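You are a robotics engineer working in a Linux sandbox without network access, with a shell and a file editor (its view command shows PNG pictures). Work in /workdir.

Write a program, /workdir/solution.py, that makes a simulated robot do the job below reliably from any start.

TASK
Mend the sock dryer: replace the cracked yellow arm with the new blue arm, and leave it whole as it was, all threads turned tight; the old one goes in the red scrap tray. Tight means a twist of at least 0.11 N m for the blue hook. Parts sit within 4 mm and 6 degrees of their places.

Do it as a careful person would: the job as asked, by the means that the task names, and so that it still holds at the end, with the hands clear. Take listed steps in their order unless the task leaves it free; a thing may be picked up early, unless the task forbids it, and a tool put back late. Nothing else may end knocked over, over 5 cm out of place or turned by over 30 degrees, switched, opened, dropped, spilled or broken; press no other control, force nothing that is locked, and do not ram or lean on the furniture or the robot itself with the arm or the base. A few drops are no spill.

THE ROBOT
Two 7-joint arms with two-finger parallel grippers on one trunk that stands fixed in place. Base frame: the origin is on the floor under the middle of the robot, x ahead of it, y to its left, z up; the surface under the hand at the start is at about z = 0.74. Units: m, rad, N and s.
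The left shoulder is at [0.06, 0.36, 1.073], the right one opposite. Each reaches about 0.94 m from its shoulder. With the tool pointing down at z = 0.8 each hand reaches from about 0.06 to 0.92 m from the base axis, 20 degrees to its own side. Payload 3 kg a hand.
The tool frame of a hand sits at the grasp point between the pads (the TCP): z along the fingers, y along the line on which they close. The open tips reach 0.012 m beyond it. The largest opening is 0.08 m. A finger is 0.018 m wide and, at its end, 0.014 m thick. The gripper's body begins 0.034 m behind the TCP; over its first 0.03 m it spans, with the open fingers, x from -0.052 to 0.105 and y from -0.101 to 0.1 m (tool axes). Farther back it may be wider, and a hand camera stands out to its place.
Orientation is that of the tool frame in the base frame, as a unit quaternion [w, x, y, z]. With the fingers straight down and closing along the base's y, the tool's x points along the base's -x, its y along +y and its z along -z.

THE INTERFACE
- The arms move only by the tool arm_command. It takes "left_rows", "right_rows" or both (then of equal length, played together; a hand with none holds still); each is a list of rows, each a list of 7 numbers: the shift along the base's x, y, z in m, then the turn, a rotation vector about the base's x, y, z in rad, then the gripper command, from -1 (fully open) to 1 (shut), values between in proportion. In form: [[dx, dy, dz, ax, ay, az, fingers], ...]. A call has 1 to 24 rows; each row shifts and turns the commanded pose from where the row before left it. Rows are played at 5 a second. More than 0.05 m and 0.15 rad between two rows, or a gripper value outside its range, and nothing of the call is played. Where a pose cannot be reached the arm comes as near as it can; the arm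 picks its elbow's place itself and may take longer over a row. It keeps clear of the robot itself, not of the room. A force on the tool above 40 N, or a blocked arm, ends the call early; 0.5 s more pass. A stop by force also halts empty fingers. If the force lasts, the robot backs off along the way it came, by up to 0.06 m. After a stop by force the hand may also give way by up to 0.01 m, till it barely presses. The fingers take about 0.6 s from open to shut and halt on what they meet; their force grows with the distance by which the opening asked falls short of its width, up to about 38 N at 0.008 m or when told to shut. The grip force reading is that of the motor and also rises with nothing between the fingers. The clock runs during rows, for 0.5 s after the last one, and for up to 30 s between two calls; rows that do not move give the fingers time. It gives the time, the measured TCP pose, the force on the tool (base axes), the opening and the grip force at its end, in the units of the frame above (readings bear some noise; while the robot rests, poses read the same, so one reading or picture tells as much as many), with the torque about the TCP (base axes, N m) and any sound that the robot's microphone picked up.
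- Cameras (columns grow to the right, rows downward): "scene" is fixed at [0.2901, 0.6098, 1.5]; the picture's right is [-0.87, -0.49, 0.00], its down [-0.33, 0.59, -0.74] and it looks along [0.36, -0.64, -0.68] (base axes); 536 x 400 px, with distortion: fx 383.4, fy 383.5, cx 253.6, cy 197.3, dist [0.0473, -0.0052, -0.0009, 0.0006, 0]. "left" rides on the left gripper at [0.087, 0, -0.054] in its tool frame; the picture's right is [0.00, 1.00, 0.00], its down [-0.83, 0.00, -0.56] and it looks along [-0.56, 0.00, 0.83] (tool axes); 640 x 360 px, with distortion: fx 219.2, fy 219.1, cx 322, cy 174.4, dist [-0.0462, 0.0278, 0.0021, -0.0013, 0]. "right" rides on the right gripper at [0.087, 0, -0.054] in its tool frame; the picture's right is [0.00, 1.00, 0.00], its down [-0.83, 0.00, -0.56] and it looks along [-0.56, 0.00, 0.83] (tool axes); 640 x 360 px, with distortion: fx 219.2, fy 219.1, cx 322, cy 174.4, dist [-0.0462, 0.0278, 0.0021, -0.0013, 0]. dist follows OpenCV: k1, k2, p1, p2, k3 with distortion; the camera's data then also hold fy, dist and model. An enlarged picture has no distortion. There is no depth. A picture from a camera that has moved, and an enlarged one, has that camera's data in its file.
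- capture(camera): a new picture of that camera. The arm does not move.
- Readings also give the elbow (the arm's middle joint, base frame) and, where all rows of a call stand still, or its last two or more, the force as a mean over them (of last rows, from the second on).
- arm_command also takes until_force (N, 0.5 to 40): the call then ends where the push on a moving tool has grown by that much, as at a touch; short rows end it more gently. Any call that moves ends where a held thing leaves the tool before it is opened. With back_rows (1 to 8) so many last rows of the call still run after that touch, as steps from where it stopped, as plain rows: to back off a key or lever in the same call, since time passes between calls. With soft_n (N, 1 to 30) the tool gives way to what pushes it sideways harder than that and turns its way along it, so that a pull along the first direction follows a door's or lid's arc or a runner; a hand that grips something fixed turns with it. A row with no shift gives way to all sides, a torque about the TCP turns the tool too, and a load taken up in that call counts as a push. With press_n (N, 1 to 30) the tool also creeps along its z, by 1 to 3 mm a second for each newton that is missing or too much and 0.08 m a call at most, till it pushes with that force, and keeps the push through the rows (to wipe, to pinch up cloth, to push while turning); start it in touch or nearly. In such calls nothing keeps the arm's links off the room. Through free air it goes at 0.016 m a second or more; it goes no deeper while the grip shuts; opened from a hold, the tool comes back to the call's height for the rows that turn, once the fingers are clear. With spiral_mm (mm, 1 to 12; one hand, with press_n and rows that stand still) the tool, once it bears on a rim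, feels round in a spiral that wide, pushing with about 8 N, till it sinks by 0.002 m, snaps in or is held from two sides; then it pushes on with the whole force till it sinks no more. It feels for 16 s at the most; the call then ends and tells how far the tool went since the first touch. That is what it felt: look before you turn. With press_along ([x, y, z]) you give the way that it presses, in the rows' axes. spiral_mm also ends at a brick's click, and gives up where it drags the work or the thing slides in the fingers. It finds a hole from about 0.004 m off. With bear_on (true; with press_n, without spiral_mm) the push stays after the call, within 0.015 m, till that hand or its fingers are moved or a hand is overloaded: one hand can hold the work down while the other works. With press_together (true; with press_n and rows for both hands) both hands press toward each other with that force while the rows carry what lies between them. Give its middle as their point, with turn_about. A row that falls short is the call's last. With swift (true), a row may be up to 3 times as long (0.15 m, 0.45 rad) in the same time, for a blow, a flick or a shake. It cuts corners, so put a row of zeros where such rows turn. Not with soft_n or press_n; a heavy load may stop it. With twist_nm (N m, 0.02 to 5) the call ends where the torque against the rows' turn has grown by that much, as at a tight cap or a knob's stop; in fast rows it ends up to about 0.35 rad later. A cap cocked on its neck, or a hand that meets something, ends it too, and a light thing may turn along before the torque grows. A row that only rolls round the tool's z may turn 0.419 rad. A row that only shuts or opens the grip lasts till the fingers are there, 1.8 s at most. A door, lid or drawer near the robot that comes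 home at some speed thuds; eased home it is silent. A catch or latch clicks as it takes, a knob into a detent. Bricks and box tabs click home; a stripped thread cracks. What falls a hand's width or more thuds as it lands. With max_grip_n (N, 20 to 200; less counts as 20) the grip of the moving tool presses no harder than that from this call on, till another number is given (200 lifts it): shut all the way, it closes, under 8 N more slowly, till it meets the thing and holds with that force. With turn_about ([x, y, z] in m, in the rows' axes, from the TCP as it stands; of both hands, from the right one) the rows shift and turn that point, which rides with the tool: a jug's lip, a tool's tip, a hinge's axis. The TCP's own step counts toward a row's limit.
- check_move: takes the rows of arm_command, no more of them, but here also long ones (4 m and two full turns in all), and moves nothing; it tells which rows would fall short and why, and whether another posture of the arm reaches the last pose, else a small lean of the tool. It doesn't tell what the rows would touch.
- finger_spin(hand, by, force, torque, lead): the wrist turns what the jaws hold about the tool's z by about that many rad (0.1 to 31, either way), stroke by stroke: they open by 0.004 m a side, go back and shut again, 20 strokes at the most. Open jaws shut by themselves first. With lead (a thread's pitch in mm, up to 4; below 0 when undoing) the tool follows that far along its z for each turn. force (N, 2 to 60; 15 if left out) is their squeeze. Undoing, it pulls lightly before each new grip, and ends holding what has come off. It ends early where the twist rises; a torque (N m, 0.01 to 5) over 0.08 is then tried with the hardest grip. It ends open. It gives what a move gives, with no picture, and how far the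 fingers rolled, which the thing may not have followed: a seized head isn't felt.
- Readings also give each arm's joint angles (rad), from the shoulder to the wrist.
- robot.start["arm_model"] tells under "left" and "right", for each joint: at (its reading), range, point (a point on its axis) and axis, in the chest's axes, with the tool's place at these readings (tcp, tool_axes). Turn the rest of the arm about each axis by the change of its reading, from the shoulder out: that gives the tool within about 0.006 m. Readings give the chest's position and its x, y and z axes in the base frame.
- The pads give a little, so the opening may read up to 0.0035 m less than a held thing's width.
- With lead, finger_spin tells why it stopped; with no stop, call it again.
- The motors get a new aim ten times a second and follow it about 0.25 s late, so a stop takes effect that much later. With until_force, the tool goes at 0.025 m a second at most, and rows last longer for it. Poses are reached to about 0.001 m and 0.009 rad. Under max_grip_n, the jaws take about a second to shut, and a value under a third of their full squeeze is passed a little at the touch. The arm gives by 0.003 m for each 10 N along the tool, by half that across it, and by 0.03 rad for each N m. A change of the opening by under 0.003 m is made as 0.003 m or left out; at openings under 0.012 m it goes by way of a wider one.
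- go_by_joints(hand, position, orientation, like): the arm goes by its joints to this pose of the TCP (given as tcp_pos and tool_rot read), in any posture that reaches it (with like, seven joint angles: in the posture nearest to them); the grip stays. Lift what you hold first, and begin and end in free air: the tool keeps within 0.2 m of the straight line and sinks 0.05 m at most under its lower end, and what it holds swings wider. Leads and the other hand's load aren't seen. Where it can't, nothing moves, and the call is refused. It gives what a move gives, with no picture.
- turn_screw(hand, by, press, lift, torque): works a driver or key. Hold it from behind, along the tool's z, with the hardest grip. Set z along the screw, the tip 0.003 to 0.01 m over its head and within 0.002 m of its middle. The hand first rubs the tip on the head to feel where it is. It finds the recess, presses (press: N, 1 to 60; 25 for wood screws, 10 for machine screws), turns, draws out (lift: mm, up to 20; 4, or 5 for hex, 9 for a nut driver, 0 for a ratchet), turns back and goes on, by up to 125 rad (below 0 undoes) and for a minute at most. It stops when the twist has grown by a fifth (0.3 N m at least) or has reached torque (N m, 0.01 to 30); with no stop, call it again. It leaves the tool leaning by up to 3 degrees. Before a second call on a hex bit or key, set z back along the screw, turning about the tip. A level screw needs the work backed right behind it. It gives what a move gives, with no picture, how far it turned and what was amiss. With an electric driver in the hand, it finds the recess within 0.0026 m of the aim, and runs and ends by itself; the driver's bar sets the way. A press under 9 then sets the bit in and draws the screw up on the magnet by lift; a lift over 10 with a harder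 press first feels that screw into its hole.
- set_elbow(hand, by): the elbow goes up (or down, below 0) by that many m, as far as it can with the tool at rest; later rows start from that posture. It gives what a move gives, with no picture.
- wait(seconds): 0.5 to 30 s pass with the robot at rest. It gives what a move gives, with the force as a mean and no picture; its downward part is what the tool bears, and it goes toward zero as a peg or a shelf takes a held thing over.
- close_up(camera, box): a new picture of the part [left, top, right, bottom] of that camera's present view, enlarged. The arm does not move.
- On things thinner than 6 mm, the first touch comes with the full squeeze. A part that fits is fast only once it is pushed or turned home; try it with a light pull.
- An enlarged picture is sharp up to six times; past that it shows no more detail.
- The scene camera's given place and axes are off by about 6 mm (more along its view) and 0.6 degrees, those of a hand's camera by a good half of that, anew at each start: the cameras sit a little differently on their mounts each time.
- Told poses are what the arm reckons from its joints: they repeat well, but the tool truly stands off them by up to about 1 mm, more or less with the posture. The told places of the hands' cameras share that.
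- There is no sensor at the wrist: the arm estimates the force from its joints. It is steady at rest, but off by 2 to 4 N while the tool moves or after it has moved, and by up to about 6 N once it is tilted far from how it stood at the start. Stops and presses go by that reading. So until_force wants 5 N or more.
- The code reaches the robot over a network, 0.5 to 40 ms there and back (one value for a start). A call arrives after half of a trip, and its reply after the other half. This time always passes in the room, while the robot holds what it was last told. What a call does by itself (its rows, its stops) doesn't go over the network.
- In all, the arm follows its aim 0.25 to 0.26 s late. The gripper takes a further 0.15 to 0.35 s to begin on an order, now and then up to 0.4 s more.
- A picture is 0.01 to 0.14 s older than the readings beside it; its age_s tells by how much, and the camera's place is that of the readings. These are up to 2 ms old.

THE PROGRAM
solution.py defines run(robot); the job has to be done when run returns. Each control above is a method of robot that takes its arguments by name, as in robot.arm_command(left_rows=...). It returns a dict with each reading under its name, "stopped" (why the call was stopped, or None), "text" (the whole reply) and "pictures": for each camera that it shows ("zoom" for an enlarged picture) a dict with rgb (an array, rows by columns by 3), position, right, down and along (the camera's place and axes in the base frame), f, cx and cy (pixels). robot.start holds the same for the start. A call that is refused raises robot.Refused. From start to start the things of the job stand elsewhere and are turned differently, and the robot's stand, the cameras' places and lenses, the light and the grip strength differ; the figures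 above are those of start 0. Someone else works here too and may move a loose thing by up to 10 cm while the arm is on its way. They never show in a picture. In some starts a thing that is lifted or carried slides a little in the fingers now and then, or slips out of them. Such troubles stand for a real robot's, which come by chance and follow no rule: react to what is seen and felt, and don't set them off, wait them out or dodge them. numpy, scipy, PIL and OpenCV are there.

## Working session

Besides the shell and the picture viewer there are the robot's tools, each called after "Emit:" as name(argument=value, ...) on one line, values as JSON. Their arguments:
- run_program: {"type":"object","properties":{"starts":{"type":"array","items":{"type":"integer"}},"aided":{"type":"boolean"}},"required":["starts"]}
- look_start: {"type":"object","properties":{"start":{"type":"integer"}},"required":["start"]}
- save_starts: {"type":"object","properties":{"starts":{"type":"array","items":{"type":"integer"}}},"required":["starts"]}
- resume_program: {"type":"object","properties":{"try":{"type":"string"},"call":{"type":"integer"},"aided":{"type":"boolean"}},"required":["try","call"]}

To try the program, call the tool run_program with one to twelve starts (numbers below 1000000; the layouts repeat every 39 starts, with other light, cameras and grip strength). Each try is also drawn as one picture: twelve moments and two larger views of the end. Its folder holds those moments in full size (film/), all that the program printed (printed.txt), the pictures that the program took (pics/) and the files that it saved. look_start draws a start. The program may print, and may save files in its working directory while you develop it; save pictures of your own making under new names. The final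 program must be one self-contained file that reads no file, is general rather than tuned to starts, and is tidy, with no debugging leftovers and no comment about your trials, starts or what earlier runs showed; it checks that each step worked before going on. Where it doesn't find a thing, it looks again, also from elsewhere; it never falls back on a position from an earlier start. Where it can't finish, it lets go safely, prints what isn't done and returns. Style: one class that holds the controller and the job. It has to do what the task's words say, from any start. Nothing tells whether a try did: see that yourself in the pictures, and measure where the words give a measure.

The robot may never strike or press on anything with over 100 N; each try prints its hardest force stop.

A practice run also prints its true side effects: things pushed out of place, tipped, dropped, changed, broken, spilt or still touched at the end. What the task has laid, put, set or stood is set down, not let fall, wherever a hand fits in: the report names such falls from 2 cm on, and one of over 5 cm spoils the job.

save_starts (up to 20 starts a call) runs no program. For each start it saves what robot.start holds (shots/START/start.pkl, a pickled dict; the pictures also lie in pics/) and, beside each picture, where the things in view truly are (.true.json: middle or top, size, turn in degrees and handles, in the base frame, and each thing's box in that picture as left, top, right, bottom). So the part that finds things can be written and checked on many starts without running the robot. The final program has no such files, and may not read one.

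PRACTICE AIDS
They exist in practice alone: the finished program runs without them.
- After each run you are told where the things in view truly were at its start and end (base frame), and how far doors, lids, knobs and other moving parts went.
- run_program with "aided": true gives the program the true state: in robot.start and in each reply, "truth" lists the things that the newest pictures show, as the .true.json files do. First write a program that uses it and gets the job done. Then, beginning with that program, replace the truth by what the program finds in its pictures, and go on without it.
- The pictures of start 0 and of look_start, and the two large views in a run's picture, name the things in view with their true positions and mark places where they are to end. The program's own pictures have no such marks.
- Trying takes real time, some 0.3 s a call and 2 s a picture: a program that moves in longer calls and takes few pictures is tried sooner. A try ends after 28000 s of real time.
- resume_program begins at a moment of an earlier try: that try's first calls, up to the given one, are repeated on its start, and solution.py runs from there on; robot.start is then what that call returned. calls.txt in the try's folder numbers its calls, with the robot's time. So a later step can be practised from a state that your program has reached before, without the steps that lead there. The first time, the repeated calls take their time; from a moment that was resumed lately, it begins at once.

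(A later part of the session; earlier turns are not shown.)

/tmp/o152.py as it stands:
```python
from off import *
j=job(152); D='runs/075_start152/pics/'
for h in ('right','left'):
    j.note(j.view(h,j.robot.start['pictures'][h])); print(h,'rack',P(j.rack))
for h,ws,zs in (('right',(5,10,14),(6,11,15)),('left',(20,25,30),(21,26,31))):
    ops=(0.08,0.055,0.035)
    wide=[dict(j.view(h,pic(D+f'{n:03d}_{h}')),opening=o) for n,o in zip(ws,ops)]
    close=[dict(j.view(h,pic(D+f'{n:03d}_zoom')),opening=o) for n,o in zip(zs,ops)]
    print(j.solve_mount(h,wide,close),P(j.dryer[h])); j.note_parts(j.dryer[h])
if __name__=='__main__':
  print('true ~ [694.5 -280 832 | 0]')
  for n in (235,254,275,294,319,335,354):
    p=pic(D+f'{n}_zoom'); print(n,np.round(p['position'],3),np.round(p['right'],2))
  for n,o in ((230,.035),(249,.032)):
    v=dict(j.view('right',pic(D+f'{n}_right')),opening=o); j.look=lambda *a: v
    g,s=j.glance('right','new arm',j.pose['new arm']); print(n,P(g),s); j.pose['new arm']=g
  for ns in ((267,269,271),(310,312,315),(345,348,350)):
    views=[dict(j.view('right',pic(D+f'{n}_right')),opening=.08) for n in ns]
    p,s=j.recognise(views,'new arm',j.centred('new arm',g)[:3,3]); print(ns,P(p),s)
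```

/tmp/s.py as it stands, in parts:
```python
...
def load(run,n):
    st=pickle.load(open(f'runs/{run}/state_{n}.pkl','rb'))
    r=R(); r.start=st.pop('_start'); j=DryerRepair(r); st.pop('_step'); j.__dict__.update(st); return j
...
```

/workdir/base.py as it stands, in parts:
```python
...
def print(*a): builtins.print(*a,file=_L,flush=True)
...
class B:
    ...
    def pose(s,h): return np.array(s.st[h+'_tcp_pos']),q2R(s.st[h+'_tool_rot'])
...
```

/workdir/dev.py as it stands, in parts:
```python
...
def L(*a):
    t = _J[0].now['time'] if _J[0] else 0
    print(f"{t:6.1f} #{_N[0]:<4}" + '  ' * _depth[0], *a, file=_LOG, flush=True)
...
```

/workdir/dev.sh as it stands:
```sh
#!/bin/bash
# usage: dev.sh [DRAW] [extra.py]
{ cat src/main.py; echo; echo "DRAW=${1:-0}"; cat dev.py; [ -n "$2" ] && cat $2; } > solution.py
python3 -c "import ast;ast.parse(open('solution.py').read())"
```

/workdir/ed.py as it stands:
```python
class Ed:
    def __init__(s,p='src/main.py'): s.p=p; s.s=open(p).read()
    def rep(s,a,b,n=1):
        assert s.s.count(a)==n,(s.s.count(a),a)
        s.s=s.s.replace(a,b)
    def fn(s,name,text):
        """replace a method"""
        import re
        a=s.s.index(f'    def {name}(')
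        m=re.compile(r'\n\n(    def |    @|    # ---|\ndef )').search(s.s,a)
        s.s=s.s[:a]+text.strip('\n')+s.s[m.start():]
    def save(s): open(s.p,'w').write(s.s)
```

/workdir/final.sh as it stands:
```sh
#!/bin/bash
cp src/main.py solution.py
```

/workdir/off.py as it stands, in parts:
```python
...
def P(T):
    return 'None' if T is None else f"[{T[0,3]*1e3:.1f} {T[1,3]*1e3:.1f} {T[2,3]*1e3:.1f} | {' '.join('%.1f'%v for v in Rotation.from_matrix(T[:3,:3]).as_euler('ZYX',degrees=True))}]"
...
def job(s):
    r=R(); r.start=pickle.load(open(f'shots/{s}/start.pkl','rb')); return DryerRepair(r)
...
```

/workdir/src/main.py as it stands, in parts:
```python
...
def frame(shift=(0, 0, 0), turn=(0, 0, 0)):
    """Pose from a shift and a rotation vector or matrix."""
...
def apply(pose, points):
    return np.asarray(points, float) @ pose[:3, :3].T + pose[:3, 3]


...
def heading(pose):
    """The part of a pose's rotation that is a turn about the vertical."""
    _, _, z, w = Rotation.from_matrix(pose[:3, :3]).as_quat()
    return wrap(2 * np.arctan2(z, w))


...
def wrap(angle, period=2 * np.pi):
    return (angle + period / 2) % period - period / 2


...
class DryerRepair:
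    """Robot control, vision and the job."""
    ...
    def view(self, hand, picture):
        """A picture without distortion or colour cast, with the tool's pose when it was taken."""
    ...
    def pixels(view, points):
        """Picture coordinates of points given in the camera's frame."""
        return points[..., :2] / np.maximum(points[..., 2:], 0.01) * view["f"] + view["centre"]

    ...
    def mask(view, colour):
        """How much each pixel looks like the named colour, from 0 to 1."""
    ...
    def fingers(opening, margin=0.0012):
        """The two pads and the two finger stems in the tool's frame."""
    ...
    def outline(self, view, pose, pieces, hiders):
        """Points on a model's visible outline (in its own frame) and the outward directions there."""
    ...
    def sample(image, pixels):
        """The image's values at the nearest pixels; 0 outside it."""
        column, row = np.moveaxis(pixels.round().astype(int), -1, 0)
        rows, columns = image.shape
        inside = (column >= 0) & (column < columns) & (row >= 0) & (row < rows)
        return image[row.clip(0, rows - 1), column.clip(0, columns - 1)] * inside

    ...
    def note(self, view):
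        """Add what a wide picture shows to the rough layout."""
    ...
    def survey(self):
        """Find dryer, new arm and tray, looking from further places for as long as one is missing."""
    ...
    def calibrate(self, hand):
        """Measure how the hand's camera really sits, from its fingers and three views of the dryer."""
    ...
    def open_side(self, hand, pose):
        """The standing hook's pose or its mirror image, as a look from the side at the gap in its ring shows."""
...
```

```bash
cd /workdir && nproc; cat > /tmp/rk.py <<'E'
from off import *
import os, multiprocessing as mp
def f(s):
    j=job(s)
    t=json.load(open(f'shots/{s}/pics/000_scene.true.json'))['things']
    hub=[x['centre'] for x in t if x['name']=='hub lid']
    for h in ('right','left'): j.note(j.view(h,j.robot.start['pictures'][h]))
    if not hub:
        for h in ('left','right'):
            hub+=[x['centre'] for x in json.load(open(f'shots/{s}/pics/000_{h}.true.json'))['things'] if x['name']=='hub lid']
    hub=np.array(hub[0][:2])
    d=lambda p,o,y,per=2*np.pi: None if p is None else np.r_[(p[:2,3]-hub-o)*1e3,np.degrees(wrap(heading(p)-y,per))].round(0)
    return s,d(j.dryer.get('left'),(0,0),np.radians(150)),d(j.rack,(-.0855,-.33),0),d(j.pose.get('tray'),(0,.34),0,np.pi)
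S=sorted(int(x) for x in os.listdir('shots'))
with mp.Pool(4) as p: r=p.map(f,S)
print(len(r))
for k,n in ((1,'dryer'),(2,'rack'),(3,'tray')):
    print(n,'none',[x[0] for x in r if x[k] is None],'off',[(x[0],x[k].tolist()) for x in r if x[k] is not None and np.abs(x[k]).max()>11])
E
OMP_NUM_THREADS=1 ./py /tmp/rk.py; sed -n 456,472p src/main.py
```

```text
2
83
dryer none [] off [(152, [-29.0, -16.0, 2.0]), (1030, [-0.0, -14.0, -2.0])]
rack none [] off [(39, [-12.0, -4.0, 2.0]), (152, [-36.0, 2.0, 0.0]), (1026, [-13.0, 7.0, 0.0]), (1028, [-13.0, -2.0, 1.0])]
tray none [] off [(0, [-12.0, -17.0, -0.0]), (1, [-12.0, -13.0, -0.0]), (2, [-10.0, -19.0, 0.0]), (5, [12.0, -9.0, -0.0]), (7, [-2.0, -14.0, -1.0]), (10, [7.0, -13.0, -0.0]), (11, [-9.0, -20.0, -0.0]), (13, [3.0, -18.0, -0.0]), (14, [-17.0, -16.0, -0.0]), (18, [-6.0, -12.0, 0.0]), (20, [-5.0, -12.0, -1.0]), (23, [-13.0, -10.0, 0.0]), (24, [-14.0, -9.0, -0.0]), (26, [-18.0, -3.0, 0.0]), (27, [-5.0, -13.0, 0.0]), (28, [-15.0, -11.0, -0.0]), (29, [1.0, -12.0, -1.0]), (31, [-6.0, -12.0, -0.0]), (35, [-9.0, -19.0, -2.0]), (36, [-15.0, -14.0, -0.0]), (37, [-10.0, -17.0, 0.0]), (39, [-14.0, -13.0, -1.0]), (138, [-14.0, 4.0, -0.0]), (152, [-28.0, -36.0, -0.0]), (1000, [-1.0, -19.0, -1.0]), (1005, [-9.0, -18.0, -0.0]), (1007, [-14.0, -16.0, -1.0]), (1011, [1.0, -15.0, -0.0]), (1012, [-8.0, -13.0, -0.0]), (1013, [-12.0, -7.0, -0.0]), (1016, [3.0, -12.0, -0.0]), (1018, [-14.0, -3.0, -0.0]), (1019, [9.0, -14.0, -0.0]), (1020, [-12.0, 6.0, -0.0]), (1021, [-11.0, -12.0, 0.0]), (1022, [-15.0, -18.0, -0.0]), (1025, [-13.0, -2.0, -0.0]), (1026, [-13.0, -10.0, -0.0]), (1027, [-4.0, -18.0, -1.0]), (1028, [-10.0, -21.0, -1.0]), (1029, [-7.0, -13.0, -0.0]), (1031, [-12.0, -13.0, -0.0]), (1032, [-11.0, -14.0, 0.0]), (1033, [-8.0, -15.0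, 0.0]), (1036, [-13.0, -20.0, -0.0]), (1037, [-13.0, -12.0, 0.0])]
    def mask(view, colour):
        """How much each pixel looks like the named colour, from 0 to 1."""
        if colour not in view["masks"]:
            logs = np.log(cv2.GaussianBlur(view["rgb"], (0, 0), 0.8) + 6)
            red, blue = logs[..., 0] - logs[..., 1], logs[..., 2] - logs[..., 1]
            dark = np.percentile(logs[::4, ::4, 1], 75) - logs[..., 1]
            tests = {"blue": [(blue - red, 0.2, 0.55)],
                     "yellow": [(blue, -0.38, -0.52), (red, 0.35, 0.25)],
                     "red": [(red, 0.55, 0.8)],
                     "brown": [(red, 0.08, 0.16), (red, 0.8, 0.6), (dark, 0.3, 0.55)],
                     "grey": [(blue - red, -0.32, -0.18), (blue - red, 0.4, 0.2), (dark, 1.1, 0.8)],
                     "black": [(dark, 0.6, 1.1), (abs(blue - red), 0.6, 0.4)],
                     "table": [(np.hypot(red - 0.12, blue + 0.26), 0.08, 0.05), (dark, 1.0, 0.8)]}[colour]
            view["masks"][colour] = np.float32(np.prod(
                [np.clip((value - no) / (yes - no), 0, 1) for value, no, yes in tests], axis=0))
        return view["masks"][colour]
```

```bash
cd /workdir && cat > /tmp/o2.py <<'E'
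import sys; sys.path.insert(0,'/tmp')
from o152 import *
for h in j.SIDE: print(h,P(inv(j.told_mount[h])@j.mount[h]))
j.rack=None; j.pose.pop('tray'); j.survey(); print(P(j.rack),P(j.pose['tray']))
E
./py /tmp/o2.py; grep -h " mount " runs/*/log.txt | sed 's/.*mount //; s/ dryer.*//' | tr -d '[]|' | awk '{printf "%.1f %.1f\n", sqrt($2^2+$3^2+$4^2), sqrt($5^2+$6^2+$7^2)}' | sort -k2 -n -u | tail -8 | tr '\n' ';'; echo; sed -n 795,837p src/main.py; sed -n 557,606p src/main.py
```

```text
right rack [658.8 -278.2 832.0 | 0.1 0.0 -0.0]
left rack [658.8 -278.2 832.0 | 0.1 0.0 -0.0]
True [780.0 49.0 820.8 | 150.0 0.0 0.0]
True [779.6 49.6 820.2 | 150.2 -0.0 -0.0]
left [1.5 -1.7 0.2 | -0.6 0.0 -0.0]
right [-0.1 8.5 -14.0 | 0.1 0.2 -0.6]
[693.4 -280.8 831.2 | 0.0 0.0 -0.0] [769.5 381.3 739.1 | 0.1 0.2 -0.1]
2.9 0.0;2.8 0.1;3.1 0.2;4.6 0.3;1.0 0.4;2.3 0.5;6.7 0.6;7.4 0.7;
    def solve_mount(self, hand, wide, close):
        to_camera = inv(self.told_mount[hand])
        shifts = np.mgrid[-9:10:1.5, -9:10:1.5, -15:16:3].reshape(3, -1).T / 1000
        score = 0
        for view in close:
            pads, stems = self.fingers(view["opening"], 0)
            points, normals = self.outline(view, to_camera, pads, [apply(to_camera, stem) for stem in stems])
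            flat = self.pixels(view, apply(to_camera, points) + shifts[:, None])
            black, step = self.mask(view, "black"), 0.012 * view["f"] * normals
            score += (self.sample(black, flat - step) - self.sample(black, flat + step)).mean(1)
        mount = self.mount[hand] = self.told_mount[hand] @ frame(-shifts[np.argmax(score)])
        bars = self.sound_arms([self.BAR])
        middle = [apply(self.dryer[hand], lathe([(0.045, -0.04), (0.045, 0.01), (0.03, 0.105)], 16))]
        dryer, _ = self.refine(wide, bars, "blue", self.dryer[hand], (0.02, 0.02, 0.003, 1e-4, 1e-4, 0.06),
                               hiders=middle, reach=0.015)
        models = [(view, self.fingers(view["opening"], 0)[0], "black",
                   [apply(inv(mount), stem) for stem in self.fingers(view["opening"])[1]]) for view in close]
        models += [(view, bars, "blue", self.in_the_way(view, middle)) for view in wide]

        def solution(x):
            return mount @ frame(x[:3], x[3:6]), dryer @ frame(x[6:9], (0, 0, x[9]))

        def poses(x):
            camera, star = solution(x)
            return [inv(camera)] * len(close) + [inv(view["tool"] @ camera) @ star for view in wide]

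        x, shares = self.fit(models, poses, [0.003] * 3 + [0.008] * 3 + [0.005] * 3 + [0.02], 0.004)
        if shares.min() < 0.5:
            return False
        self.mount[hand], self.dryer[hand] = solution(x)
        self.table = self.dryer[hand][2, 3] - self.HUB_HEIGHT
        return True

    def measure_dryer(self, hand):
        """The dryer's pose as seen from where the hand now is; the arm's own errors then cancel."""
        dryer = self.dryer[hand]
        view = self.look(hand, apply(dryer, lathe([(0.075, 0)], 8)))
        hiders = [apply(dryer, self.STUD)] + [
            apply(pose, piece) for name, pose in self.everything().items() for piece in self.pieces(name)]
        pose, share = self.refine([view], self.sound_arms([self.BAR]), "blue", dryer,
                                  (0.002, 0.002, 1e-5, 1e-5, 1e-5, 0.005), hiders=hiders, reach=0.003)
        return pose if share > 0.5 else dryer

    def fit(self, models, poses, doubt, reach=0.008):
        """Find the parameters that lay the models' outlines on the edges in their pictures.

        models: (view, pieces, colour, hiders) each; poses(parameters): each model's pose in its
        camera's frame; doubt: how far from zero each parameter may plausibly be.
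        Returns the parameters and, for each model, the share of its outline that was matched.
        """
        doubt = np.array(doubt, float)
        x = np.zeros(len(doubt))
        for reach in np.r_[np.geomspace(reach, 0.0012, 5), 0.0012]:
            matches = []
            for (view, pieces, colour, hiders), pose in zip(models, poses(x * doubt)):
                points, normals = self.outline(view, pose, pieces, hiders)
                placed = apply(pose, points)
                flat, scale = self.pixels(view, placed), view["f"] / placed[:, 2]
                offset, found = np.zeros(0), np.zeros(0, bool)
                if len(points):
                    offset, found = self.edges(view, colour, flat, normals, np.maximum(reach * scale, 2.5))
                matches.append((points[found], normals[found], (flat + normals * offset[:, None])[found],
                                scale[found], len(points)))

            def misfit(x):
                return np.concatenate([((self.pixels(model[0], apply(pose, match[0])) - match[2]) * match[1]).sum(1)
                                       for model, pose, match in zip(models, poses(x * doubt), matches)])

            scale = np.concatenate([match[3] for match in matches])
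            noise = np.hypot(0.35, 0.0001 * scale)
            errors = misfit(x)
            slopes = np.stack([(misfit(x + 1e-3 * unit) - errors) / 1e-3 for unit in np.eye(len(x))], 1)
            step = np.zeros(len(x))
            for round_ in range(8):
                width = np.maximum(0.5 * reach * scale * 0.7 ** round_, 1.5 * noise)
                weight = 0.2 / (noise * (1 + ((errors + slopes @ step) / width) ** 2)) ** 2
                step = -np.linalg.solve(slopes.T @ (slopes * weight[:, None]) + np.eye(len(x)),
                                        slopes.T @ (weight * errors) + x)
            x = x + step
        hits = np.split(np.abs(misfit(x)) < 3.5 * noise, np.cumsum([len(match[0]) for match in matches])[:-1])
        return x * doubt, np.array([hit.sum() / max(match[4], 15) for hit, match in zip(hits, matches)])

    def refine(self, views, pieces, colour, pose, doubt, axes=None, hiders=(), reach=0.008):
        """Fit one model's pose; doubt is its shift and turn along the given axes."""
        axes = pose if axes is None else axes

        def moved(x):
            return axes @ frame(x[:3], x[3:]) @ inv(axes) @ pose

        to_cameras = [inv(self.camera(view)) for view in views]
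        x, shares = self.fit([(view, pieces, colour, self.in_the_way(view, hiders)) for view in views],
                             lambda x: [to_camera @ moved(x) for to_camera in to_cameras], doubt, reach)
        return moved(x), shares.mean()
```

```bash
cd /workdir && cat > /tmp/mt.py <<'E'
from off import *
import os
shifts = np.mgrid[-18:19:1.5, -18:19:1.5, -27:28:3].reshape(3, -1).T / 1000
res=[]
for s in sorted(int(x) for x in os.listdir('shots')):
    j=job(s)
    for h in j.SIDE:
        view=j.view(h,j.robot.start['pictures'][h]); to_camera=inv(j.told_mount[h])
        pads, stems = j.fingers(view["opening"], 0)
        points, normals = j.outline(view, to_camera, pads, [apply(to_camera, stem) for stem in stems])
        flat = j.pixels(view, apply(to_camera, points) + shifts[:, None])
        black, step = j.mask(view, "black"), 0.012 * view["f"] * normals
        score = (j.sample(black, flat - step) - j.sample(black, flat + step)).mean(1)
        res.append((s,h,-shifts[np.argmax(score)]*1e3,score.max(),j.told_mount[h][:3,3]*1e3))
A=np.array([r[2] for r in res]); print('sd',A.std(0),'mean',A.mean(0), 'told sd',np.std([r[4] for r in res],0))
for r in sorted(res,key=lambda r:-norm(r[2]))[:10]: print(r[0],r[1],r[2],round(r[3],2),r[4].round(1))
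print(np.percentile([r[3] for r in res],[0,5,50]))
E
./py /tmp/mt.py; sed -n 431,447p src/main.py; sed -n 529,537p src/main.py
```

```text
sd [2.242  2.3058 4.4393] mean [ 0.0452  0.0994 -1.4819] told sd [0.3308 0.1596 0.7785]
152 right [ -0.   9. -15.] 0.76 [ 86.7  -0.3 -46.6]
138 left [-3.  3. 15.] 0.76 [ 85.6   0.  -53.4]
1033 right [ -0.   -1.5 -12. ] 0.76 [ 85.6  -0.3 -51.1]
1033 left [ -0.  -0. -12.] 0.88 [ 84.8  -0.3 -51.9]
30 left [ 4.5  1.5 -9. ] 0.85 [ 85.9  -0.6 -53.5]
35 right [ 1.5  4.5 -9. ] 0.89 [ 86.6  -0.4 -52.3]
6 right [-3.   1.5 -9. ] 0.92 [ 86.4  -0.1 -52.3]
8 right [-4.5  6.  -6. ] 0.72 [ 87.1  -0.4 -51.9]
1014 left [ 3. -0.  9.] 0.77 [ 85.7  -0.3 -53.4]
1028 right [-0.  3. -9.] 0.87 [ 86.2   0.  -52.2]
[0.6264 0.6978 0.789 ]
                "opening": self.opening(hand), "masks": {}}

    def look(self, hand, points=None):
        """Take a picture with a hand's camera; given points, an enlarged one that holds them."""
        if points is None:
            return self.view(hand, self.robot.capture(camera=hand)["pictures"][hand])
        wide = self.robot.start["pictures"][hand]
        size = np.array(wide["rgb"].shape[1::-1])
        lens = {"f": wide["f"], "centre": np.array([wide["cx"], wide["cy"]])}
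        pixels = np.clip(self.pixels(lens, apply(inv(self.tool(hand) @ self.mount[hand]), points)), 0, size)
        low, high = pixels.min(0), pixels.max(0)
        span = size * np.clip(((high - low + 30) / size).max(), 0.2, 0.9)
        corner = np.clip((low + high - span) / 2, 0, size - span)
        reply = self.robot.close_up(camera=hand, box=[int(v) for v in (*corner, *(corner + span))])
        return self.view(hand, reply["pictures"]["zoom"])

    def camera(self, view):

    @staticmethod
    def sample(image, pixels):
        """The image's values at the nearest pixels; 0 outside it."""
        column, row = np.moveaxis(pixels.round().astype(int), -1, 0)
        rows, columns = image.shape
        inside = (column >= 0) & (column < columns) & (row >= 0) & (row < rows)
        return image[row.clip(0, rows - 1), column.clip(0, columns - 1)] * inside
```

```bash
cd /workdir && cat > /tmp/e.py <<'E'
from ed import Ed
e=Ed()
e.rep('np.mgrid[-9:10:1.5, -9:10:1.5, -15:16:3]','np.mgrid[-15:16:1.5, -15:16:1.5, -24:25:3]')
e.rep('''    TENON_DEPTH = 0.026 ''','''    END_FOR_END = frame((0.157, 0, 0), (0, 0, np.pi))
    TENON_DEPTH = 0.026 ''')
e.rep('poses = [pose, pose @ frame((0.157, 0, 0), (0, 0, np.pi))]','poses = [pose, pose @ self.END_FOR_END]')
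e.rep('''as long as one is missing."""
''','''as long as one is missing."""
        self.rack = None
        self.pose.pop("tray", None)
''')
e.rep('''                self.calibrate(hand)
            while''','''                self.calibrate(hand)
            self.survey()    # again, now that the cameras' true places are known
            while''')
e.rep('''                    pose = self.open_side(hand, pose)
''','''                    pose = self.open_side(hand, pose)
                if name == "new arm" and np.abs(apply(pose @ self.END_FOR_END - self.rack, self.BAR)).max() < 0.04:
                    pose = pose @ self.END_FOR_END    # the rack hides the tenon, so that both ends look alike
''')
e.save()
E
./py /tmp/e.py; awk 'length>120' src/main.py; ./py /tmp/o2.py; grep -n "self.rack" src/main.py; sed -n '/def note_table/,/def clearance/p' src/main.py
cat > /tmp/flip.py <<'E'
_gl = DryerRepair.glance
def _gl2(self, hand, name, pose):
    p, s = _gl(self, hand, name, pose)
    if name == 'new arm' and p is not None and norm((p - self.rack)[:3, 3]) < 0.03:
        p = p @ self.END_FOR_END; L('INDUCED FLIP', 'rack', P(self.rack))
    return p, s
DryerRepair.glance = _gl2
E
./dev.sh 0 /tmp/flip.py
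```

```text
right rack [658.8 -278.2 832.0 | 0.1 0.0 -0.0]
left rack [658.8 -278.2 832.0 | 0.1 0.0 -0.0]
True [780.0 49.0 820.8 | 150.0 0.0 0.0]
True [779.6 49.6 820.2 | 150.2 -0.0 -0.0]
left [1.5 -1.7 0.2 | -0.6 0.0 -0.0]
right [-0.1 8.5 -14.0 | 0.1 0.2 -0.6]
[693.4 -280.8 831.2 | 0.0 0.0 -0.0] [769.5 381.3 739.1 | 0.1 0.2 -0.1]
174:        self.rack = None
656:        if self.rack is not None:
657:            pieces += [apply(self.rack, piece) for piece in self.RACK]
737:        if self.rack is None:
738:            self.rack = self.find_spare(view)
739:            if self.rack is not None:
740:                self.pose["new arm"] = self.rack
748:        self.rack = None
754:                if self.rack is not None and "tray" in self.pose:
759:        if self.rack is None or "tray" not in self.pose:
946:            guesses += [(seat, 0.005, 0.1) for seat in (self.dryer[views[0]["hand"]] @ self.seat("new arm"), self.rack)
1018:                if name == "new arm" and np.abs(apply(pose @ self.END_FOR_END - self.rack, self.BAR)).max() < 0.04:
    def note_table(self, view):
        """Add what a wide picture shows to the map of bare table; returns the cells that it shows not to be bare."""
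        held = [apply(pose, piece) for name, pose in self.everything().items() if self.holder(name)
                for piece in self.pieces(name)]
        hidden = cv2.dilate(self.shadow(view, self.in_the_way(view, held)), np.ones((15, 15), np.uint8))
        bare, seen = (self.from_above(view, image, self.table, self.map_corner, self.CELLS, self.CELL) > 0.5
                      for image in (self.mask(view, "table"), view["seen"] & ~hidden))
        bare = cv2.medianBlur(np.uint8(bare), 3) > 0
        self.bare += np.where(bare, 3, -1) * seen
        return seen & ~bare

    def clearance(self, free):
```

Emit:
run_program(starts=[152,138,1033], aided=true)

```text
start 152: the program ran to its end; ended at 586 s after 373 calls; force stops 0; side effects: none; picture: runs/079_start152/film.png
truly, at the start (base frame, m): blue arm middle [0.78, -0.045, 0.785], turned -90.0 degrees; blue arm middle [0.862, 0.003, 0.785], turned -30.0 degrees; blue arm middle [0.862, 0.097, 0.785], turned 30.0 degrees; blue arm middle [0.78, 0.144, 0.785], turned 90.0 degrees; blue arm middle [0.773, -0.28, 0.797], turned 0.0 degrees; blue arm middle [0.698, 0.003, 0.785], turned -150.0 degrees; hub lid middle [0.78, 0.05, 0.83], turned -90.0 degrees; blue hook middle [0.78, 0.05, 0.882], turned -90.0 degrees; cracked yellow arm middle [0.698, 0.097, 0.785], turned 150.0 degrees; scrap tray top [0.78, 0.39, 0.744], turned -90.0 degrees
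truly, at the end (base frame, m): blue arm middle [0.78, -0.045, 0.785], turned -90.0 degrees; blue arm middle [0.862, 0.002, 0.785], turned -30.0 degrees; blue arm middle [0.862, 0.097, 0.785], turned 30.0 degrees; blue arm middle [0.78, 0.144, 0.785], turned 90.0 degrees; blue arm middle [0.698, 0.097, 0.785], turned 150.0 degrees; blue arm middle [0.698, 0.003, 0.785], turned -150.0 degrees; hub lid middle [0.781, 0.05, 0.83], turned -86.0 degrees; blue hook middle [0.78, 0.05, 0.882], turned -88.0 degrees; cracked yellow arm middle [0.772, 0.361, 0.749], turned 174.0 degrees; scrap tray top [0.78, 0.39, 0.744], turned -90.0 degrees
The hook bore a twist of 0.51 N m.
The arm is replaced and the old one is in the tray. The hook is tight, 1.6 degrees askew.
The dryer is mended.

start 138: the program ran to its end; ended at 830 s after 519 calls; force stops 0; side effects: none; picture: runs/079_start138/film.png
truly, at the start (base frame, m): blue arm middle [0.68, -0.145, 0.785], turned -90.0 degrees; blue arm middle [0.762, -0.097, 0.785], turned -30.0 degrees; blue arm middle [0.762, -0.003, 0.785], turned 30.0 degrees; blue arm middle [0.68, 0.044, 0.785], turned 90.0 degrees; blue arm middle [0.673, -0.38, 0.797], turned 0.0 degrees; blue arm middle [0.598, -0.097, 0.785], turned -150.0 degrees; hub lid middle [0.68, -0.05, 0.83], turned -90.0 degrees; blue hook middle [0.68, -0.05, 0.882], turned -90.0 degrees; cracked yellow arm middle [0.598, -0.003, 0.785], turned 150.0 degrees; scrap tray top [0.68, 0.29, 0.744], turned -90.0 degrees
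truly, at the end (base frame, m): blue arm middle [0.68, -0.145, 0.785], turned -90.0 degrees; blue arm middle [0.762, -0.097, 0.785], turned -30.0 degrees; blue arm middle [0.762, -0.003, 0.785], turned 30.0 degrees; blue arm middle [0.68, 0.044, 0.785], turned 90.0 degrees; blue arm middle [0.598, -0.003, 0.785], turned 150.0 degrees; blue arm middle [0.598, -0.097, 0.785], turned -150.0 degrees; hub lid middle [0.679, -0.051, 0.83], turned -71.0 degrees; blue hook middle [0.68, -0.05, 0.882], turned -91.0 degrees; cracked yellow arm middle [0.671, 0.256, 0.749], turned 179.0 degrees; scrap tray top [0.68, 0.29, 0.744], turned -90.0 degrees
Trouble: the lid slipped out of the right hand.
Trouble: the hook slipped out of the right hand.
Trouble: the hook slipped out of the left hand.
The hook bore a twist of 0.39 N m.
The arm is replaced and the old one is in the tray. The hook is tight, 1.3 degrees askew.
The dryer is mended.

start 1033: the program ran to its end; ended at 589 s after 384 calls; force stops 0; side effects: none; picture: runs/079_start1033/film.png
truly, at the start (base frame, m): blue arm middle [0.68, -0.145, 0.785], turned -90.0 degrees; blue arm middle [0.762, -0.097, 0.785], turned -30.0 degrees; blue arm middle [0.762, -0.003, 0.785], turned 30.0 degrees; blue arm middle [0.68, 0.044, 0.785], turned 90.0 degrees; blue arm middle [0.673, -0.38, 0.797], turned 0.0 degrees; blue arm middle [0.598, -0.097, 0.785], turned -150.0 degrees; hub lid middle [0.68, -0.05, 0.83], turned -90.0 degrees; blue hook middle [0.68, -0.05, 0.882], turned -90.0 degrees; cracked yellow arm middle [0.598, -0.003, 0.785], turned 150.0 degrees; scrap tray top [0.68, 0.29, 0.744], turned -90.0 degrees; red scrap tray middle [0.68, 0.29, 0.755], turned -90.0 degrees
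truly, at the end (base frame, m): blue arm middle [0.68, -0.145, 0.785], turned -90.0 degrees; blue arm middle [0.762, -0.097, 0.785], turned -30.0 degrees; blue arm middle [0.762, -0.003, 0.785], turned 30.0 degrees; blue arm middle [0.68, 0.044, 0.785], turned 90.0 degrees; blue arm middle [0.598, -0.003, 0.785], turned 150.0 degrees; blue arm middle [0.598, -0.097, 0.785], turned -150.0 degrees; hub lid middle [0.681, -0.05, 0.83], turned -93.0 degrees; blue hook middle [0.68, -0.05, 0.882], turned -95.0 degrees; cracked yellow arm middle [0.671, 0.254, 0.749], turned 178.0 degrees; scrap tray top [0.68, 0.29, 0.744], turned -90.0 degrees
The hook bore a twist of 0.53 N m.
The arm is replaced and the old one is in the tray. The hook is tight, 5.2 degrees askew.
The dryer is mended.
```

```bash
cd /workdir && grep -h "INDUCED\| mount " runs/079_*/log.txt | cut -c1-130; cp src/main.py src/main_079.py && ./final.sh
```

```text
  13.1 #13     mount left [-1.2 -0.2 -10.4 | 0.0 0.5 -0.1] dryer [679.9 -50.3 820.0 | 150.1 0.0 0.0]
  28.0 #26     mount right [1.3 -1.4 -10.4 | 0.2 -0.3 0.1] dryer [680.2 -50.4 821.2 | 150.0 0.0 0.0]
 298.1 #193    INDUCED FLIP rack [592.2 -383.5 832.2 | 1.3 0.0 -0.0]
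  14.2 #13     mount left [-2.7 3.7 15.6 | -0.1 -0.0 0.0] dryer [679.8 -50.3 820.1 | 150.0 -0.0 -0.0]
  29.3 #26     mount right [1.0 -0.5 3.6 | 0.2 0.0 0.0] dryer [680.3 -50.5 820.9 | 150.0 -0.0 0.0]
 303.3 #194    INDUCED FLIP rack [592.7 -380.7 831.9 | 0.3 -0.0 0.0]
  14.2 #13     mount right [-0.4 8.2 -13.9 | 0.0 0.2 -0.6] dryer [780.0 49.1 821.0 | 150.0 0.0 0.0]
  29.9 #26     mount left [1.7 -1.5 0.3 | -0.5 -0.0 -0.0] dryer [779.8 49.3 820.1 | 150.1 -0.0 -0.0]
 301.7 #195    INDUCED FLIP rack [687.5 -281.4 831.1 | 0.2 -0.0 -0.0]
```

Emit:
run_program(starts=[164,165,166,167,168,169,170,171,172,173,174,175])

```text
start 164: the program ran to its end; ended at 590 s after 381 calls; force stops 0; side effects: none; picture: runs/080_start164/film.png
truly, at the start (base frame, m): blue arm middle [0.68, -0.145, 0.785], turned -90.0 degrees; blue arm middle [0.762, -0.097, 0.785], turned -30.0 degrees; blue arm middle [0.762, -0.003, 0.785], turned 30.0 degrees; blue arm middle [0.68, 0.045, 0.785], turned 90.0 degrees; blue arm middle [0.673, -0.38, 0.797], turned 0.0 degrees; blue arm middle [0.598, -0.097, 0.785], turned -150.0 degrees; hub lid middle [0.68, -0.05, 0.83], turned -90.0 degrees; blue hook middle [0.68, -0.05, 0.882], turned -90.0 degrees; cracked yellow arm middle [0.598, -0.003, 0.785], turned 150.0 degrees; scrap tray top [0.68, 0.29, 0.744], turned -90.0 degrees; red scrap tray middle [0.68, 0.29, 0.755], turned -90.0 degrees
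truly, at the end (base frame, m): blue arm middle [0.68, -0.145, 0.785], turned -90.0 degrees; blue arm middle [0.762, -0.097, 0.785], turned -30.0 degrees; blue arm middle [0.762, -0.003, 0.785], turned 30.0 degrees; blue arm middle [0.68, 0.045, 0.785], turned 90.0 degrees; blue arm middle [0.598, -0.002, 0.785], turned 150.0 degrees; blue arm middle [0.598, -0.097, 0.785], turned -150.0 degrees; hub lid middle [0.681, -0.05, 0.83], turned -93.0 degrees; blue hook middle [0.68, -0.05, 0.882], turned -92.0 degrees; cracked yellow arm middle [0.673, 0.256, 0.749], turned 177.0 degrees; scrap tray top [0.68, 0.29, 0.744], turned -90.0 degrees
The hook bore a twist of 0.69 N m.
The arm is replaced and the old one is in the tray. The hook is tight, 1.9 degrees askew.
The dryer is mended.

start 165: the program ran to its end; ended at 575 s after 364 calls; force stops 0; side effects: none; picture: runs/080_start165/film.png
truly, at the start (base frame, m): blue arm middle [0.68, -0.145, 0.785], turned -90.0 degrees; blue arm middle [0.762, -0.097, 0.785], turned -30.0 degrees; blue arm middle [0.762, -0.003, 0.785], turned 30.0 degrees; blue arm middle [0.68, 0.045, 0.785], turned 90.0 degrees; blue arm middle [0.673, -0.38, 0.797], turned 0.0 degrees; blue arm middle [0.598, -0.097, 0.785], turned -150.0 degrees; hub lid middle [0.68, -0.05, 0.83], turned -90.0 degrees; blue hook middle [0.68, -0.05, 0.882], turned -90.0 degrees; cracked yellow arm middle [0.598, -0.003, 0.785], turned 150.0 degrees; scrap tray top [0.68, 0.29, 0.744], turned -90.0 degrees; red scrap tray middle [0.68, 0.29, 0.755], turned -90.0 degrees
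truly, at the end (base frame, m): blue arm middle [0.68, -0.145, 0.785], turned -90.0 degrees; blue arm middle [0.762, -0.097, 0.785], turned -30.0 degrees; blue arm middle [0.762, -0.003, 0.785], turned 30.0 degrees; blue arm middle [0.68, 0.045, 0.785], turned 90.0 degrees; blue arm middle [0.598, -0.002, 0.785], turned 150.0 degrees; blue arm middle [0.598, -0.097, 0.785], turned -150.0 degrees; hub lid middle [0.681, -0.05, 0.83], turned -90.0 degrees; blue hook middle [0.68, -0.05, 0.882], turned -88.0 degrees; cracked yellow arm middle [0.675, 0.26, 0.749], turned 176.0 degrees; scrap tray top [0.68, 0.29, 0.744], turned -90.0 degrees
The hook bore a twist of 0.38 N m.
The arm is replaced and the old one is in the tray. The hook is tight, 2.3 degrees askew.
The dryer is mended.

start 166: the program ran to its end; ended at 586 s after 381 calls; force stops 0; side effects: none; picture: runs/080_start166/film.png
truly, at the start (base frame, m): blue arm middle [0.68, -0.145, 0.785], turned -90.0 degrees; blue arm middle [0.762, -0.097, 0.785], turned -30.0 degrees; blue arm middle [0.762, -0.003, 0.785], turned 30.0 degrees; blue arm middle [0.68, 0.045, 0.785], turned 90.0 degrees; blue arm middle [0.673, -0.38, 0.797], turned 0.0 degrees; blue arm middle [0.598, -0.097, 0.785], turned -150.0 degrees; hub lid middle [0.68, -0.05, 0.83], turned -90.0 degrees; blue hook middle [0.68, -0.05, 0.882], turned -90.0 degrees; cracked yellow arm middle [0.598, -0.003, 0.785], turned 150.0 degrees; scrap tray top [0.68, 0.29, 0.744], turned -90.0 degrees; red scrap tray middle [0.68, 0.29, 0.755], turned -90.0 degrees
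truly, at the end (base frame, m): blue arm middle [0.68, -0.145, 0.785], turned -90.0 degrees; blue arm middle [0.762, -0.097, 0.785], turned -30.0 degrees; blue arm middle [0.762, -0.003, 0.785], turned 30.0 degrees; blue arm middle [0.68, 0.045, 0.785], turned 90.0 degrees; blue arm middle [0.598, -0.002, 0.785], turned 150.0 degrees; blue arm middle [0.598, -0.097, 0.785], turned -150.0 degrees; hub lid middle [0.68, -0.05, 0.83], turned -90.0 degrees; blue hook middle [0.68, -0.05, 0.882], turned -91.0 degrees; cracked yellow arm middle [0.672, 0.259, 0.749], turned 179.0 degrees; scrap tray top [0.68, 0.29, 0.744], turned -90.0 degrees
The hook bore a twist of 0.63 N m.
The arm is replaced and the old one is in the tray. The hook is tight, 1.3 degrees askew.
The dryer is mended.

start 167: the program ran to its end; ended at 587 s after 381 calls; force stops 0; side effects: none; picture: runs/080_start167/film.png
truly, at the start (base frame, m): blue arm middle [0.68, -0.145, 0.785], turned -90.0 degrees; blue arm middle [0.762, -0.097, 0.785], turned -30.0 degrees; blue arm middle [0.762, -0.003, 0.785], turned 30.0 degrees; blue arm middle [0.68, 0.044, 0.785], turned 90.0 degrees; blue arm middle [0.673, -0.38, 0.797], turned 0.0 degrees; blue arm middle [0.598, -0.097, 0.785], turned -150.0 degrees; hub lid middle [0.68, -0.05, 0.83], turned -90.0 degrees; blue hook middle [0.68, -0.05, 0.882], turned -90.0 degrees; cracked yellow arm middle [0.598, -0.003, 0.785], turned 150.0 degrees; scrap tray top [0.68, 0.29, 0.744], turned -90.0 degrees
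truly, at the end (base frame, m): blue arm middle [0.68, -0.145, 0.785], turned -90.0 degrees; blue arm middle [0.762, -0.097, 0.785], turned -30.0 degrees; blue arm middle [0.762, -0.003, 0.785], turned 30.0 degrees; blue arm middle [0.68, 0.044, 0.785], turned 90.0 degrees; blue arm middle [0.598, -0.003, 0.785], turned 150.0 degrees; blue arm middle [0.598, -0.097, 0.785], turned -150.0 degrees; hub lid middle [0.681, -0.05, 0.83], turned -91.0 degrees; blue hook middle [0.68, -0.05, 0.882], turned -88.0 degrees; cracked yellow arm middle [0.674, 0.256, 0.749], turned 179.0 degrees; scrap tray top [0.68, 0.29, 0.744], turned -90.0 degrees
The hook bore a twist of 0.37 N m.
The arm is replaced and the old one is in the tray. The hook is tight, 2.4 degrees askew.
The dryer is mended.

start 168: the program ran to its end; ended at 623 s after 402 calls; force stops 0; side effects: none; picture: runs/080_start168/film.png
truly, at the start (base frame, m): blue arm middle [0.73, -0.245, 0.785], turned -90.0 degrees; blue arm middle [0.812, -0.197, 0.785], turned -30.0 degrees; blue arm middle [0.812, -0.103, 0.785], turned 30.0 degrees; blue arm middle [0.73, -0.056, 0.785], turned 90.0 degrees; blue arm middle [0.723, -0.48, 0.797], turned 0.0 degrees; blue arm middle [0.648, -0.197, 0.785], turned -150.0 degrees; hub lid middle [0.73, -0.15, 0.83], turned -90.0 degrees; blue hook middle [0.73, -0.15, 0.882], turned -90.0 degrees; cracked yellow arm middle [0.648, -0.103, 0.785], turned 150.0 degrees; scrap tray top [0.73, 0.19, 0.744], turned -90.0 degrees
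truly, at the end (base frame, m): blue arm middle [0.73, -0.245, 0.785], turned -90.0 degrees; blue arm middle [0.812, -0.197, 0.785], turned -30.0 degrees; blue arm middle [0.812, -0.103, 0.785], turned 30.0 degrees; blue arm middle [0.73, -0.056, 0.785], turned 90.0 degrees; blue arm middle [0.648, -0.103, 0.785], turned 150.0 degrees; blue arm middle [0.648, -0.197, 0.785], turned -150.0 degrees; hub lid middle [0.731, -0.15, 0.83], turned -90.0 degrees; blue hook middle [0.73, -0.15, 0.882], turned -88.0 degrees; cracked yellow arm middle [0.724, 0.154, 0.749], turned 177.0 degrees; scrap tray top [0.73, 0.19, 0.744], turned -90.0 degrees
Trouble: the fingers missed the lid.
The hook bore a twist of 0.46 N m.
The arm is replaced and the old one is in the tray. The hook is tight, 1.8 degrees askew.
The dryer is mended.

start 169: the program ran to its end; ended at 598 s after 381 calls; force stops 0; side effects: none; picture: runs/080_start169/film.png
truly, at the start (base frame, m): blue arm middle [0.78, -0.045, 0.785], turned -90.0 degrees; blue arm middle [0.862, 0.003, 0.785], turned -30.0 degrees; blue arm middle [0.862, 0.097, 0.785], turned 30.0 degrees; blue arm middle [0.78, 0.144, 0.785], turned 90.0 degrees; blue arm middle [0.773, -0.28, 0.797], turned 0.0 degrees; blue arm middle [0.698, 0.003, 0.785], turned -150.0 degrees; hub lid middle [0.78, 0.05, 0.83], turned -90.0 degrees; blue hook middle [0.78, 0.05, 0.882], turned -90.0 degrees; cracked yellow arm middle [0.698, 0.097, 0.785], turned 150.0 degrees; scrap tray top [0.78, 0.39, 0.744], turned -90.0 degrees
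truly, at the end (base frame, m): blue arm middle [0.78, -0.045, 0.785], turned -90.0 degrees; blue arm middle [0.862, 0.002, 0.785], turned -30.0 degrees; blue arm middle [0.862, 0.097, 0.785], turned 30.0 degrees; blue arm middle [0.78, 0.144, 0.785], turned 90.0 degrees; blue arm middle [0.698, 0.097, 0.785], turned 150.0 degrees; blue arm middle [0.698, 0.002, 0.785], turned -150.0 degrees; hub lid middle [0.779, 0.049, 0.83], turned -87.0 degrees; blue hook middle [0.78, 0.05, 0.882], turned -91.0 degrees; cracked yellow arm middle [0.773, 0.356, 0.749], turned 178.0 degrees; scrap tray top [0.78, 0.39, 0.744], turned -90.0 degrees
The hook bore a twist of 0.48 N m.
The arm is replaced and the old one is in the tray. The hook is tight, 1.2 degrees askew.
The dryer is mended.

start 170: the program ran to its end; ended at 599 s after 388 calls; force stops 0; side effects: none; picture: runs/080_start170/film.png
truly, at the start (base frame, m): blue arm middle [0.68, -0.145, 0.785], turned -90.0 degrees; blue arm middle [0.762, -0.097, 0.785], turned -30.0 degrees; blue arm middle [0.762, -0.003, 0.785], turned 30.0 degrees; blue arm middle [0.68, 0.044, 0.785], turned 90.0 degrees; blue arm middle [0.673, -0.38, 0.797], turned 0.0 degrees; blue arm middle [0.598, -0.097, 0.785], turned -150.0 degrees; hub lid middle [0.68, -0.05, 0.83], turned -90.0 degrees; blue hook middle [0.68, -0.05, 0.882], turned -90.0 degrees; cracked yellow arm middle [0.598, -0.003, 0.785], turned 150.0 degrees; scrap tray top [0.68, 0.29, 0.744], turned -90.0 degrees
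truly, at the end (base frame, m): blue arm middle [0.68, -0.145, 0.785], turned -90.0 degrees; blue arm middle [0.762, -0.097, 0.785], turned -30.0 degrees; blue arm middle [0.762, -0.003, 0.785], turned 30.0 degrees; blue arm middle [0.68, 0.044, 0.785], turned 90.0 degrees; blue arm middle [0.598, -0.003, 0.785], turned 150.0 degrees; blue arm middle [0.598, -0.097, 0.785], turned -150.0 degrees; hub lid middle [0.681, -0.051, 0.83], turned -92.0 degrees; blue hook middle [0.68, -0.05, 0.882], turned -91.0 degrees; cracked yellow arm middle [0.672, 0.255, 0.749], turned 177.0 degrees; scrap tray top [0.68, 0.29, 0.744], turned -90.0 degrees
The hook bore a twist of 0.37 N m.
The arm is replaced and the old one is in the tray. The hook is tight, 1.1 degrees askew.
The dryer is mended.

start 171: the program ran to its end; ended at 630 s after 400 calls; force stops 0; side effects: none; picture: runs/080_start171/film.png
truly, at the start (base frame, m): blue arm middle [0.68, -0.245, 0.785], turned -90.0 degrees; blue arm middle [0.762, -0.197, 0.785], turned -30.0 degrees; blue arm middle [0.762, -0.103, 0.785], turned 30.0 degrees; blue arm middle [0.68, -0.056, 0.785], turned 90.0 degrees; blue arm middle [0.673, -0.48, 0.797], turned 0.0 degrees; blue arm middle [0.598, -0.197, 0.785], turned -150.0 degrees; hub lid middle [0.68, -0.15, 0.83], turned -90.0 degrees; blue hook middle [0.68, -0.15, 0.882], turned -90.0 degrees; cracked yellow arm middle [0.598, -0.103, 0.785], turned 150.0 degrees; scrap tray top [0.68, 0.19, 0.744], turned -90.0 degrees
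truly, at the end (base frame, m): blue arm middle [0.68, -0.245, 0.785], turned -90.0 degrees; blue arm middle [0.762, -0.197, 0.785], turned -30.0 degrees; blue arm middle [0.762, -0.103, 0.785], turned 30.0 degrees; blue arm middle [0.68, -0.056, 0.785], turned 90.0 degrees; blue arm middle [0.598, -0.103, 0.785], turned 150.0 degrees; blue arm middle [0.598, -0.197, 0.785], turned -150.0 degrees; hub lid middle [0.679, -0.15, 0.83], turned -78.0 degrees; blue hook middle [0.68, -0.15, 0.882], turned -94.0 degrees; cracked yellow arm middle [0.675, 0.154, 0.749], turned 175.0 degrees; scrap tray top [0.68, 0.19, 0.744], turned -90.0 degrees
Trouble: the lid slipped out of the right hand.
The hook bore a twist of 0.54 N m.
The arm is replaced and the old one is in the tray. The hook is tight, 3.8 degrees askew.
The dryer is mended.

start 172: the program ran to its end; ended at 614 s after 392 calls; force stops 0; side effects: none; picture: runs/080_start172/film.png
truly, at the start (base frame, m): blue arm middle [0.68, -0.095, 0.785], turned -90.0 degrees; blue arm middle [0.762, -0.047, 0.785], turned -30.0 degrees; blue arm middle [0.762, 0.047, 0.785], turned 30.0 degrees; blue arm middle [0.68, 0.095, 0.785], turned 90.0 degrees; blue arm middle [0.673, -0.33, 0.797], turned 0.0 degrees; blue arm middle [0.598, -0.047, 0.785], turned -150.0 degrees; hub lid middle [0.68, 0.0, 0.83], turned -90.0 degrees; blue hook middle [0.68, 0.0, 0.882], turned -90.0 degrees; cracked yellow arm middle [0.598, 0.047, 0.785], turned 150.0 degrees; scrap tray top [0.68, 0.34, 0.744], turned -90.0 degrees; red scrap tray middle [0.68, 0.34, 0.755], turned -90.0 degrees
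truly, at the end (base frame, m): blue arm middle [0.68, -0.095, 0.785], turned -90.0 degrees; blue arm middle [0.762, -0.047, 0.785], turned -30.0 degrees; blue arm middle [0.762, 0.047, 0.785], turned 30.0 degrees; blue arm middle [0.68, 0.095, 0.785], turned 90.0 degrees; blue arm middle [0.598, 0.048, 0.785], turned 150.0 degrees; blue arm middle [0.598, -0.047, 0.785], turned -150.0 degrees; hub lid middle [0.68, 0.001, 0.83], turned -91.0 degrees; blue hook middle [0.68, 0.0, 0.882], turned -92.0 degrees; cracked yellow arm middle [0.67, 0.309, 0.749], turned 174.0 degrees; scrap tray top [0.68, 0.34, 0.744], turned -90.0 degrees
The hook bore a twist of 0.63 N m.
The arm is replaced and the old one is in the tray. The hook is tight, 1.8 degrees askew.
The dryer is mended.

start 173: the program ran to its end; ended at 665 s after 425 calls; force stops 1, the hardest at 40 N; side effects: none; picture: runs/080_start173/film.png
truly, at the start (base frame, m): blue arm middle [0.78, -0.045, 0.785], turned -90.0 degrees; blue arm middle [0.862, 0.003, 0.785], turned -30.0 degrees; blue arm middle [0.862, 0.097, 0.785], turned 30.0 degrees; blue arm middle [0.78, 0.144, 0.785], turned 90.0 degrees; blue arm middle [0.773, -0.28, 0.797], turned 0.0 degrees; blue arm middle [0.698, 0.003, 0.785], turned -150.0 degrees; hub lid middle [0.78, 0.05, 0.83], turned -90.0 degrees; blue hook middle [0.78, 0.05, 0.882], turned -90.0 degrees; cracked yellow arm middle [0.698, 0.097, 0.785], turned 150.0 degrees; scrap tray top [0.78, 0.39, 0.744], turned -90.0 degrees
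truly, at the end (base frame, m): blue arm middle [0.78, -0.045, 0.785], turned -90.0 degrees; blue arm middle [0.862, 0.002, 0.785], turned -30.0 degrees; blue arm middle [0.862, 0.097, 0.785], turned 30.0 degrees; blue arm middle [0.78, 0.144, 0.785], turned 90.0 degrees; blue arm middle [0.698, 0.098, 0.785], turned 150.0 degrees; blue arm middle [0.698, 0.003, 0.785], turned -150.0 degrees; hub lid middle [0.781, 0.049, 0.83], turned -85.0 degrees; blue hook middle [0.78, 0.05, 0.882], turned -85.0 degrees; cracked yellow arm middle [0.776, 0.39, 0.749], turned 0.0 degrees; scrap tray top [0.78, 0.39, 0.744], turned -90.0 degrees
Trouble: the hook could not be turned.
Trouble: the old arm slipped out of the left hand.
The hook bore a twist of 0.44 N m.
The arm is replaced and the old one is in the tray. The hook is tight, 5.1 degrees askew.
The dryer is mended.

start 174: the program ran to its end; ended at 592 s after 383 calls; force stops 0; side effects: none; picture: runs/080_start174/film.png
truly, at the start (base frame, m): blue arm middle [0.68, -0.095, 0.785], turned -90.0 degrees; blue arm middle [0.762, -0.047, 0.785], turned -30.0 degrees; blue arm middle [0.762, 0.047, 0.785], turned 30.0 degrees; blue arm middle [0.68, 0.094, 0.785], turned 90.0 degrees; blue arm middle [0.673, -0.33, 0.797], turned 0.0 degrees; blue arm middle [0.598, -0.047, 0.785], turned -150.0 degrees; hub lid middle [0.68, 0.0, 0.83], turned -90.0 degrees; blue hook middle [0.68, 0.0, 0.882], turned -90.0 degrees; cracked yellow arm middle [0.598, 0.047, 0.785], turned 150.0 degrees; scrap tray top [0.68, 0.34, 0.744], turned -90.0 degrees
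truly, at the end (base frame, m): blue arm middle [0.68, -0.095, 0.785], turned -90.0 degrees; blue arm middle [0.762, -0.047, 0.785], turned -30.0 degrees; blue arm middle [0.762, 0.047, 0.785], turned 30.0 degrees; blue arm middle [0.68, 0.094, 0.785], turned 90.0 degrees; blue arm middle [0.598, 0.047, 0.785], turned 150.0 degrees; blue arm middle [0.598, -0.047, 0.785], turned -150.0 degrees; hub lid middle [0.681, 0.0, 0.83], turned -95.0 degrees; blue hook middle [0.68, 0.0, 0.882], turned -90.0 degrees; cracked yellow arm middle [0.672, 0.312, 0.749], turned 177.0 degrees; scrap tray top [0.68, 0.339, 0.744], turned -90.0 degrees
The hook bore a twist of 0.47 N m.
The arm is replaced and the old one is in the tray. The hook is tight, 0.0 degrees askew.
The dryer is mended.

start 175: the program ran to its end; ended at 589 s after 383 calls; force stops 1, the hardest at 40 N; side effects: none; picture: runs/080_start175/film.png
truly, at the start (base frame, m): blue arm middle [0.68, -0.145, 0.785], turned -90.0 degrees; blue arm middle [0.762, -0.097, 0.785], turned -30.0 degrees; blue arm middle [0.762, -0.003, 0.785], turned 30.0 degrees; blue arm middle [0.68, 0.044, 0.785], turned 90.0 degrees; blue arm middle [0.673, -0.38, 0.797], turned 0.0 degrees; blue arm middle [0.598, -0.097, 0.785], turned -150.0 degrees; hub lid middle [0.68, -0.05, 0.83], turned -90.0 degrees; blue hook middle [0.68, -0.05, 0.882], turned -90.0 degrees; cracked yellow arm middle [0.598, -0.003, 0.785], turned 150.0 degrees; scrap tray top [0.68, 0.29, 0.744], turned -90.0 degrees; red scrap tray middle [0.68, 0.29, 0.755], turned -90.0 degrees
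truly, at the end (base frame, m): blue arm middle [0.68, -0.145, 0.785], turned -90.0 degrees; blue arm middle [0.762, -0.097, 0.785], turned -30.0 degrees; blue arm middle [0.762, -0.003, 0.785], turned 30.0 degrees; blue arm middle [0.68, 0.044, 0.785], turned 90.0 degrees; blue arm middle [0.598, -0.002, 0.785], turned 150.0 degrees; blue arm middle [0.598, -0.097, 0.785], turned -150.0 degrees; hub lid middle [0.681, -0.051, 0.83], turned -91.0 degrees; blue hook middle [0.68, -0.05, 0.882], turned -90.0 degrees; cracked yellow arm middle [0.672, 0.259, 0.749], turned 178.0 degrees; scrap tray top [0.68, 0.29, 0.744], turned -90.0 degrees
The hook bore a twist of 0.36 N m.
The arm is replaced and the old one is in the tray. The hook is tight, 0.3 degrees askew.
The dryer is mended.
```

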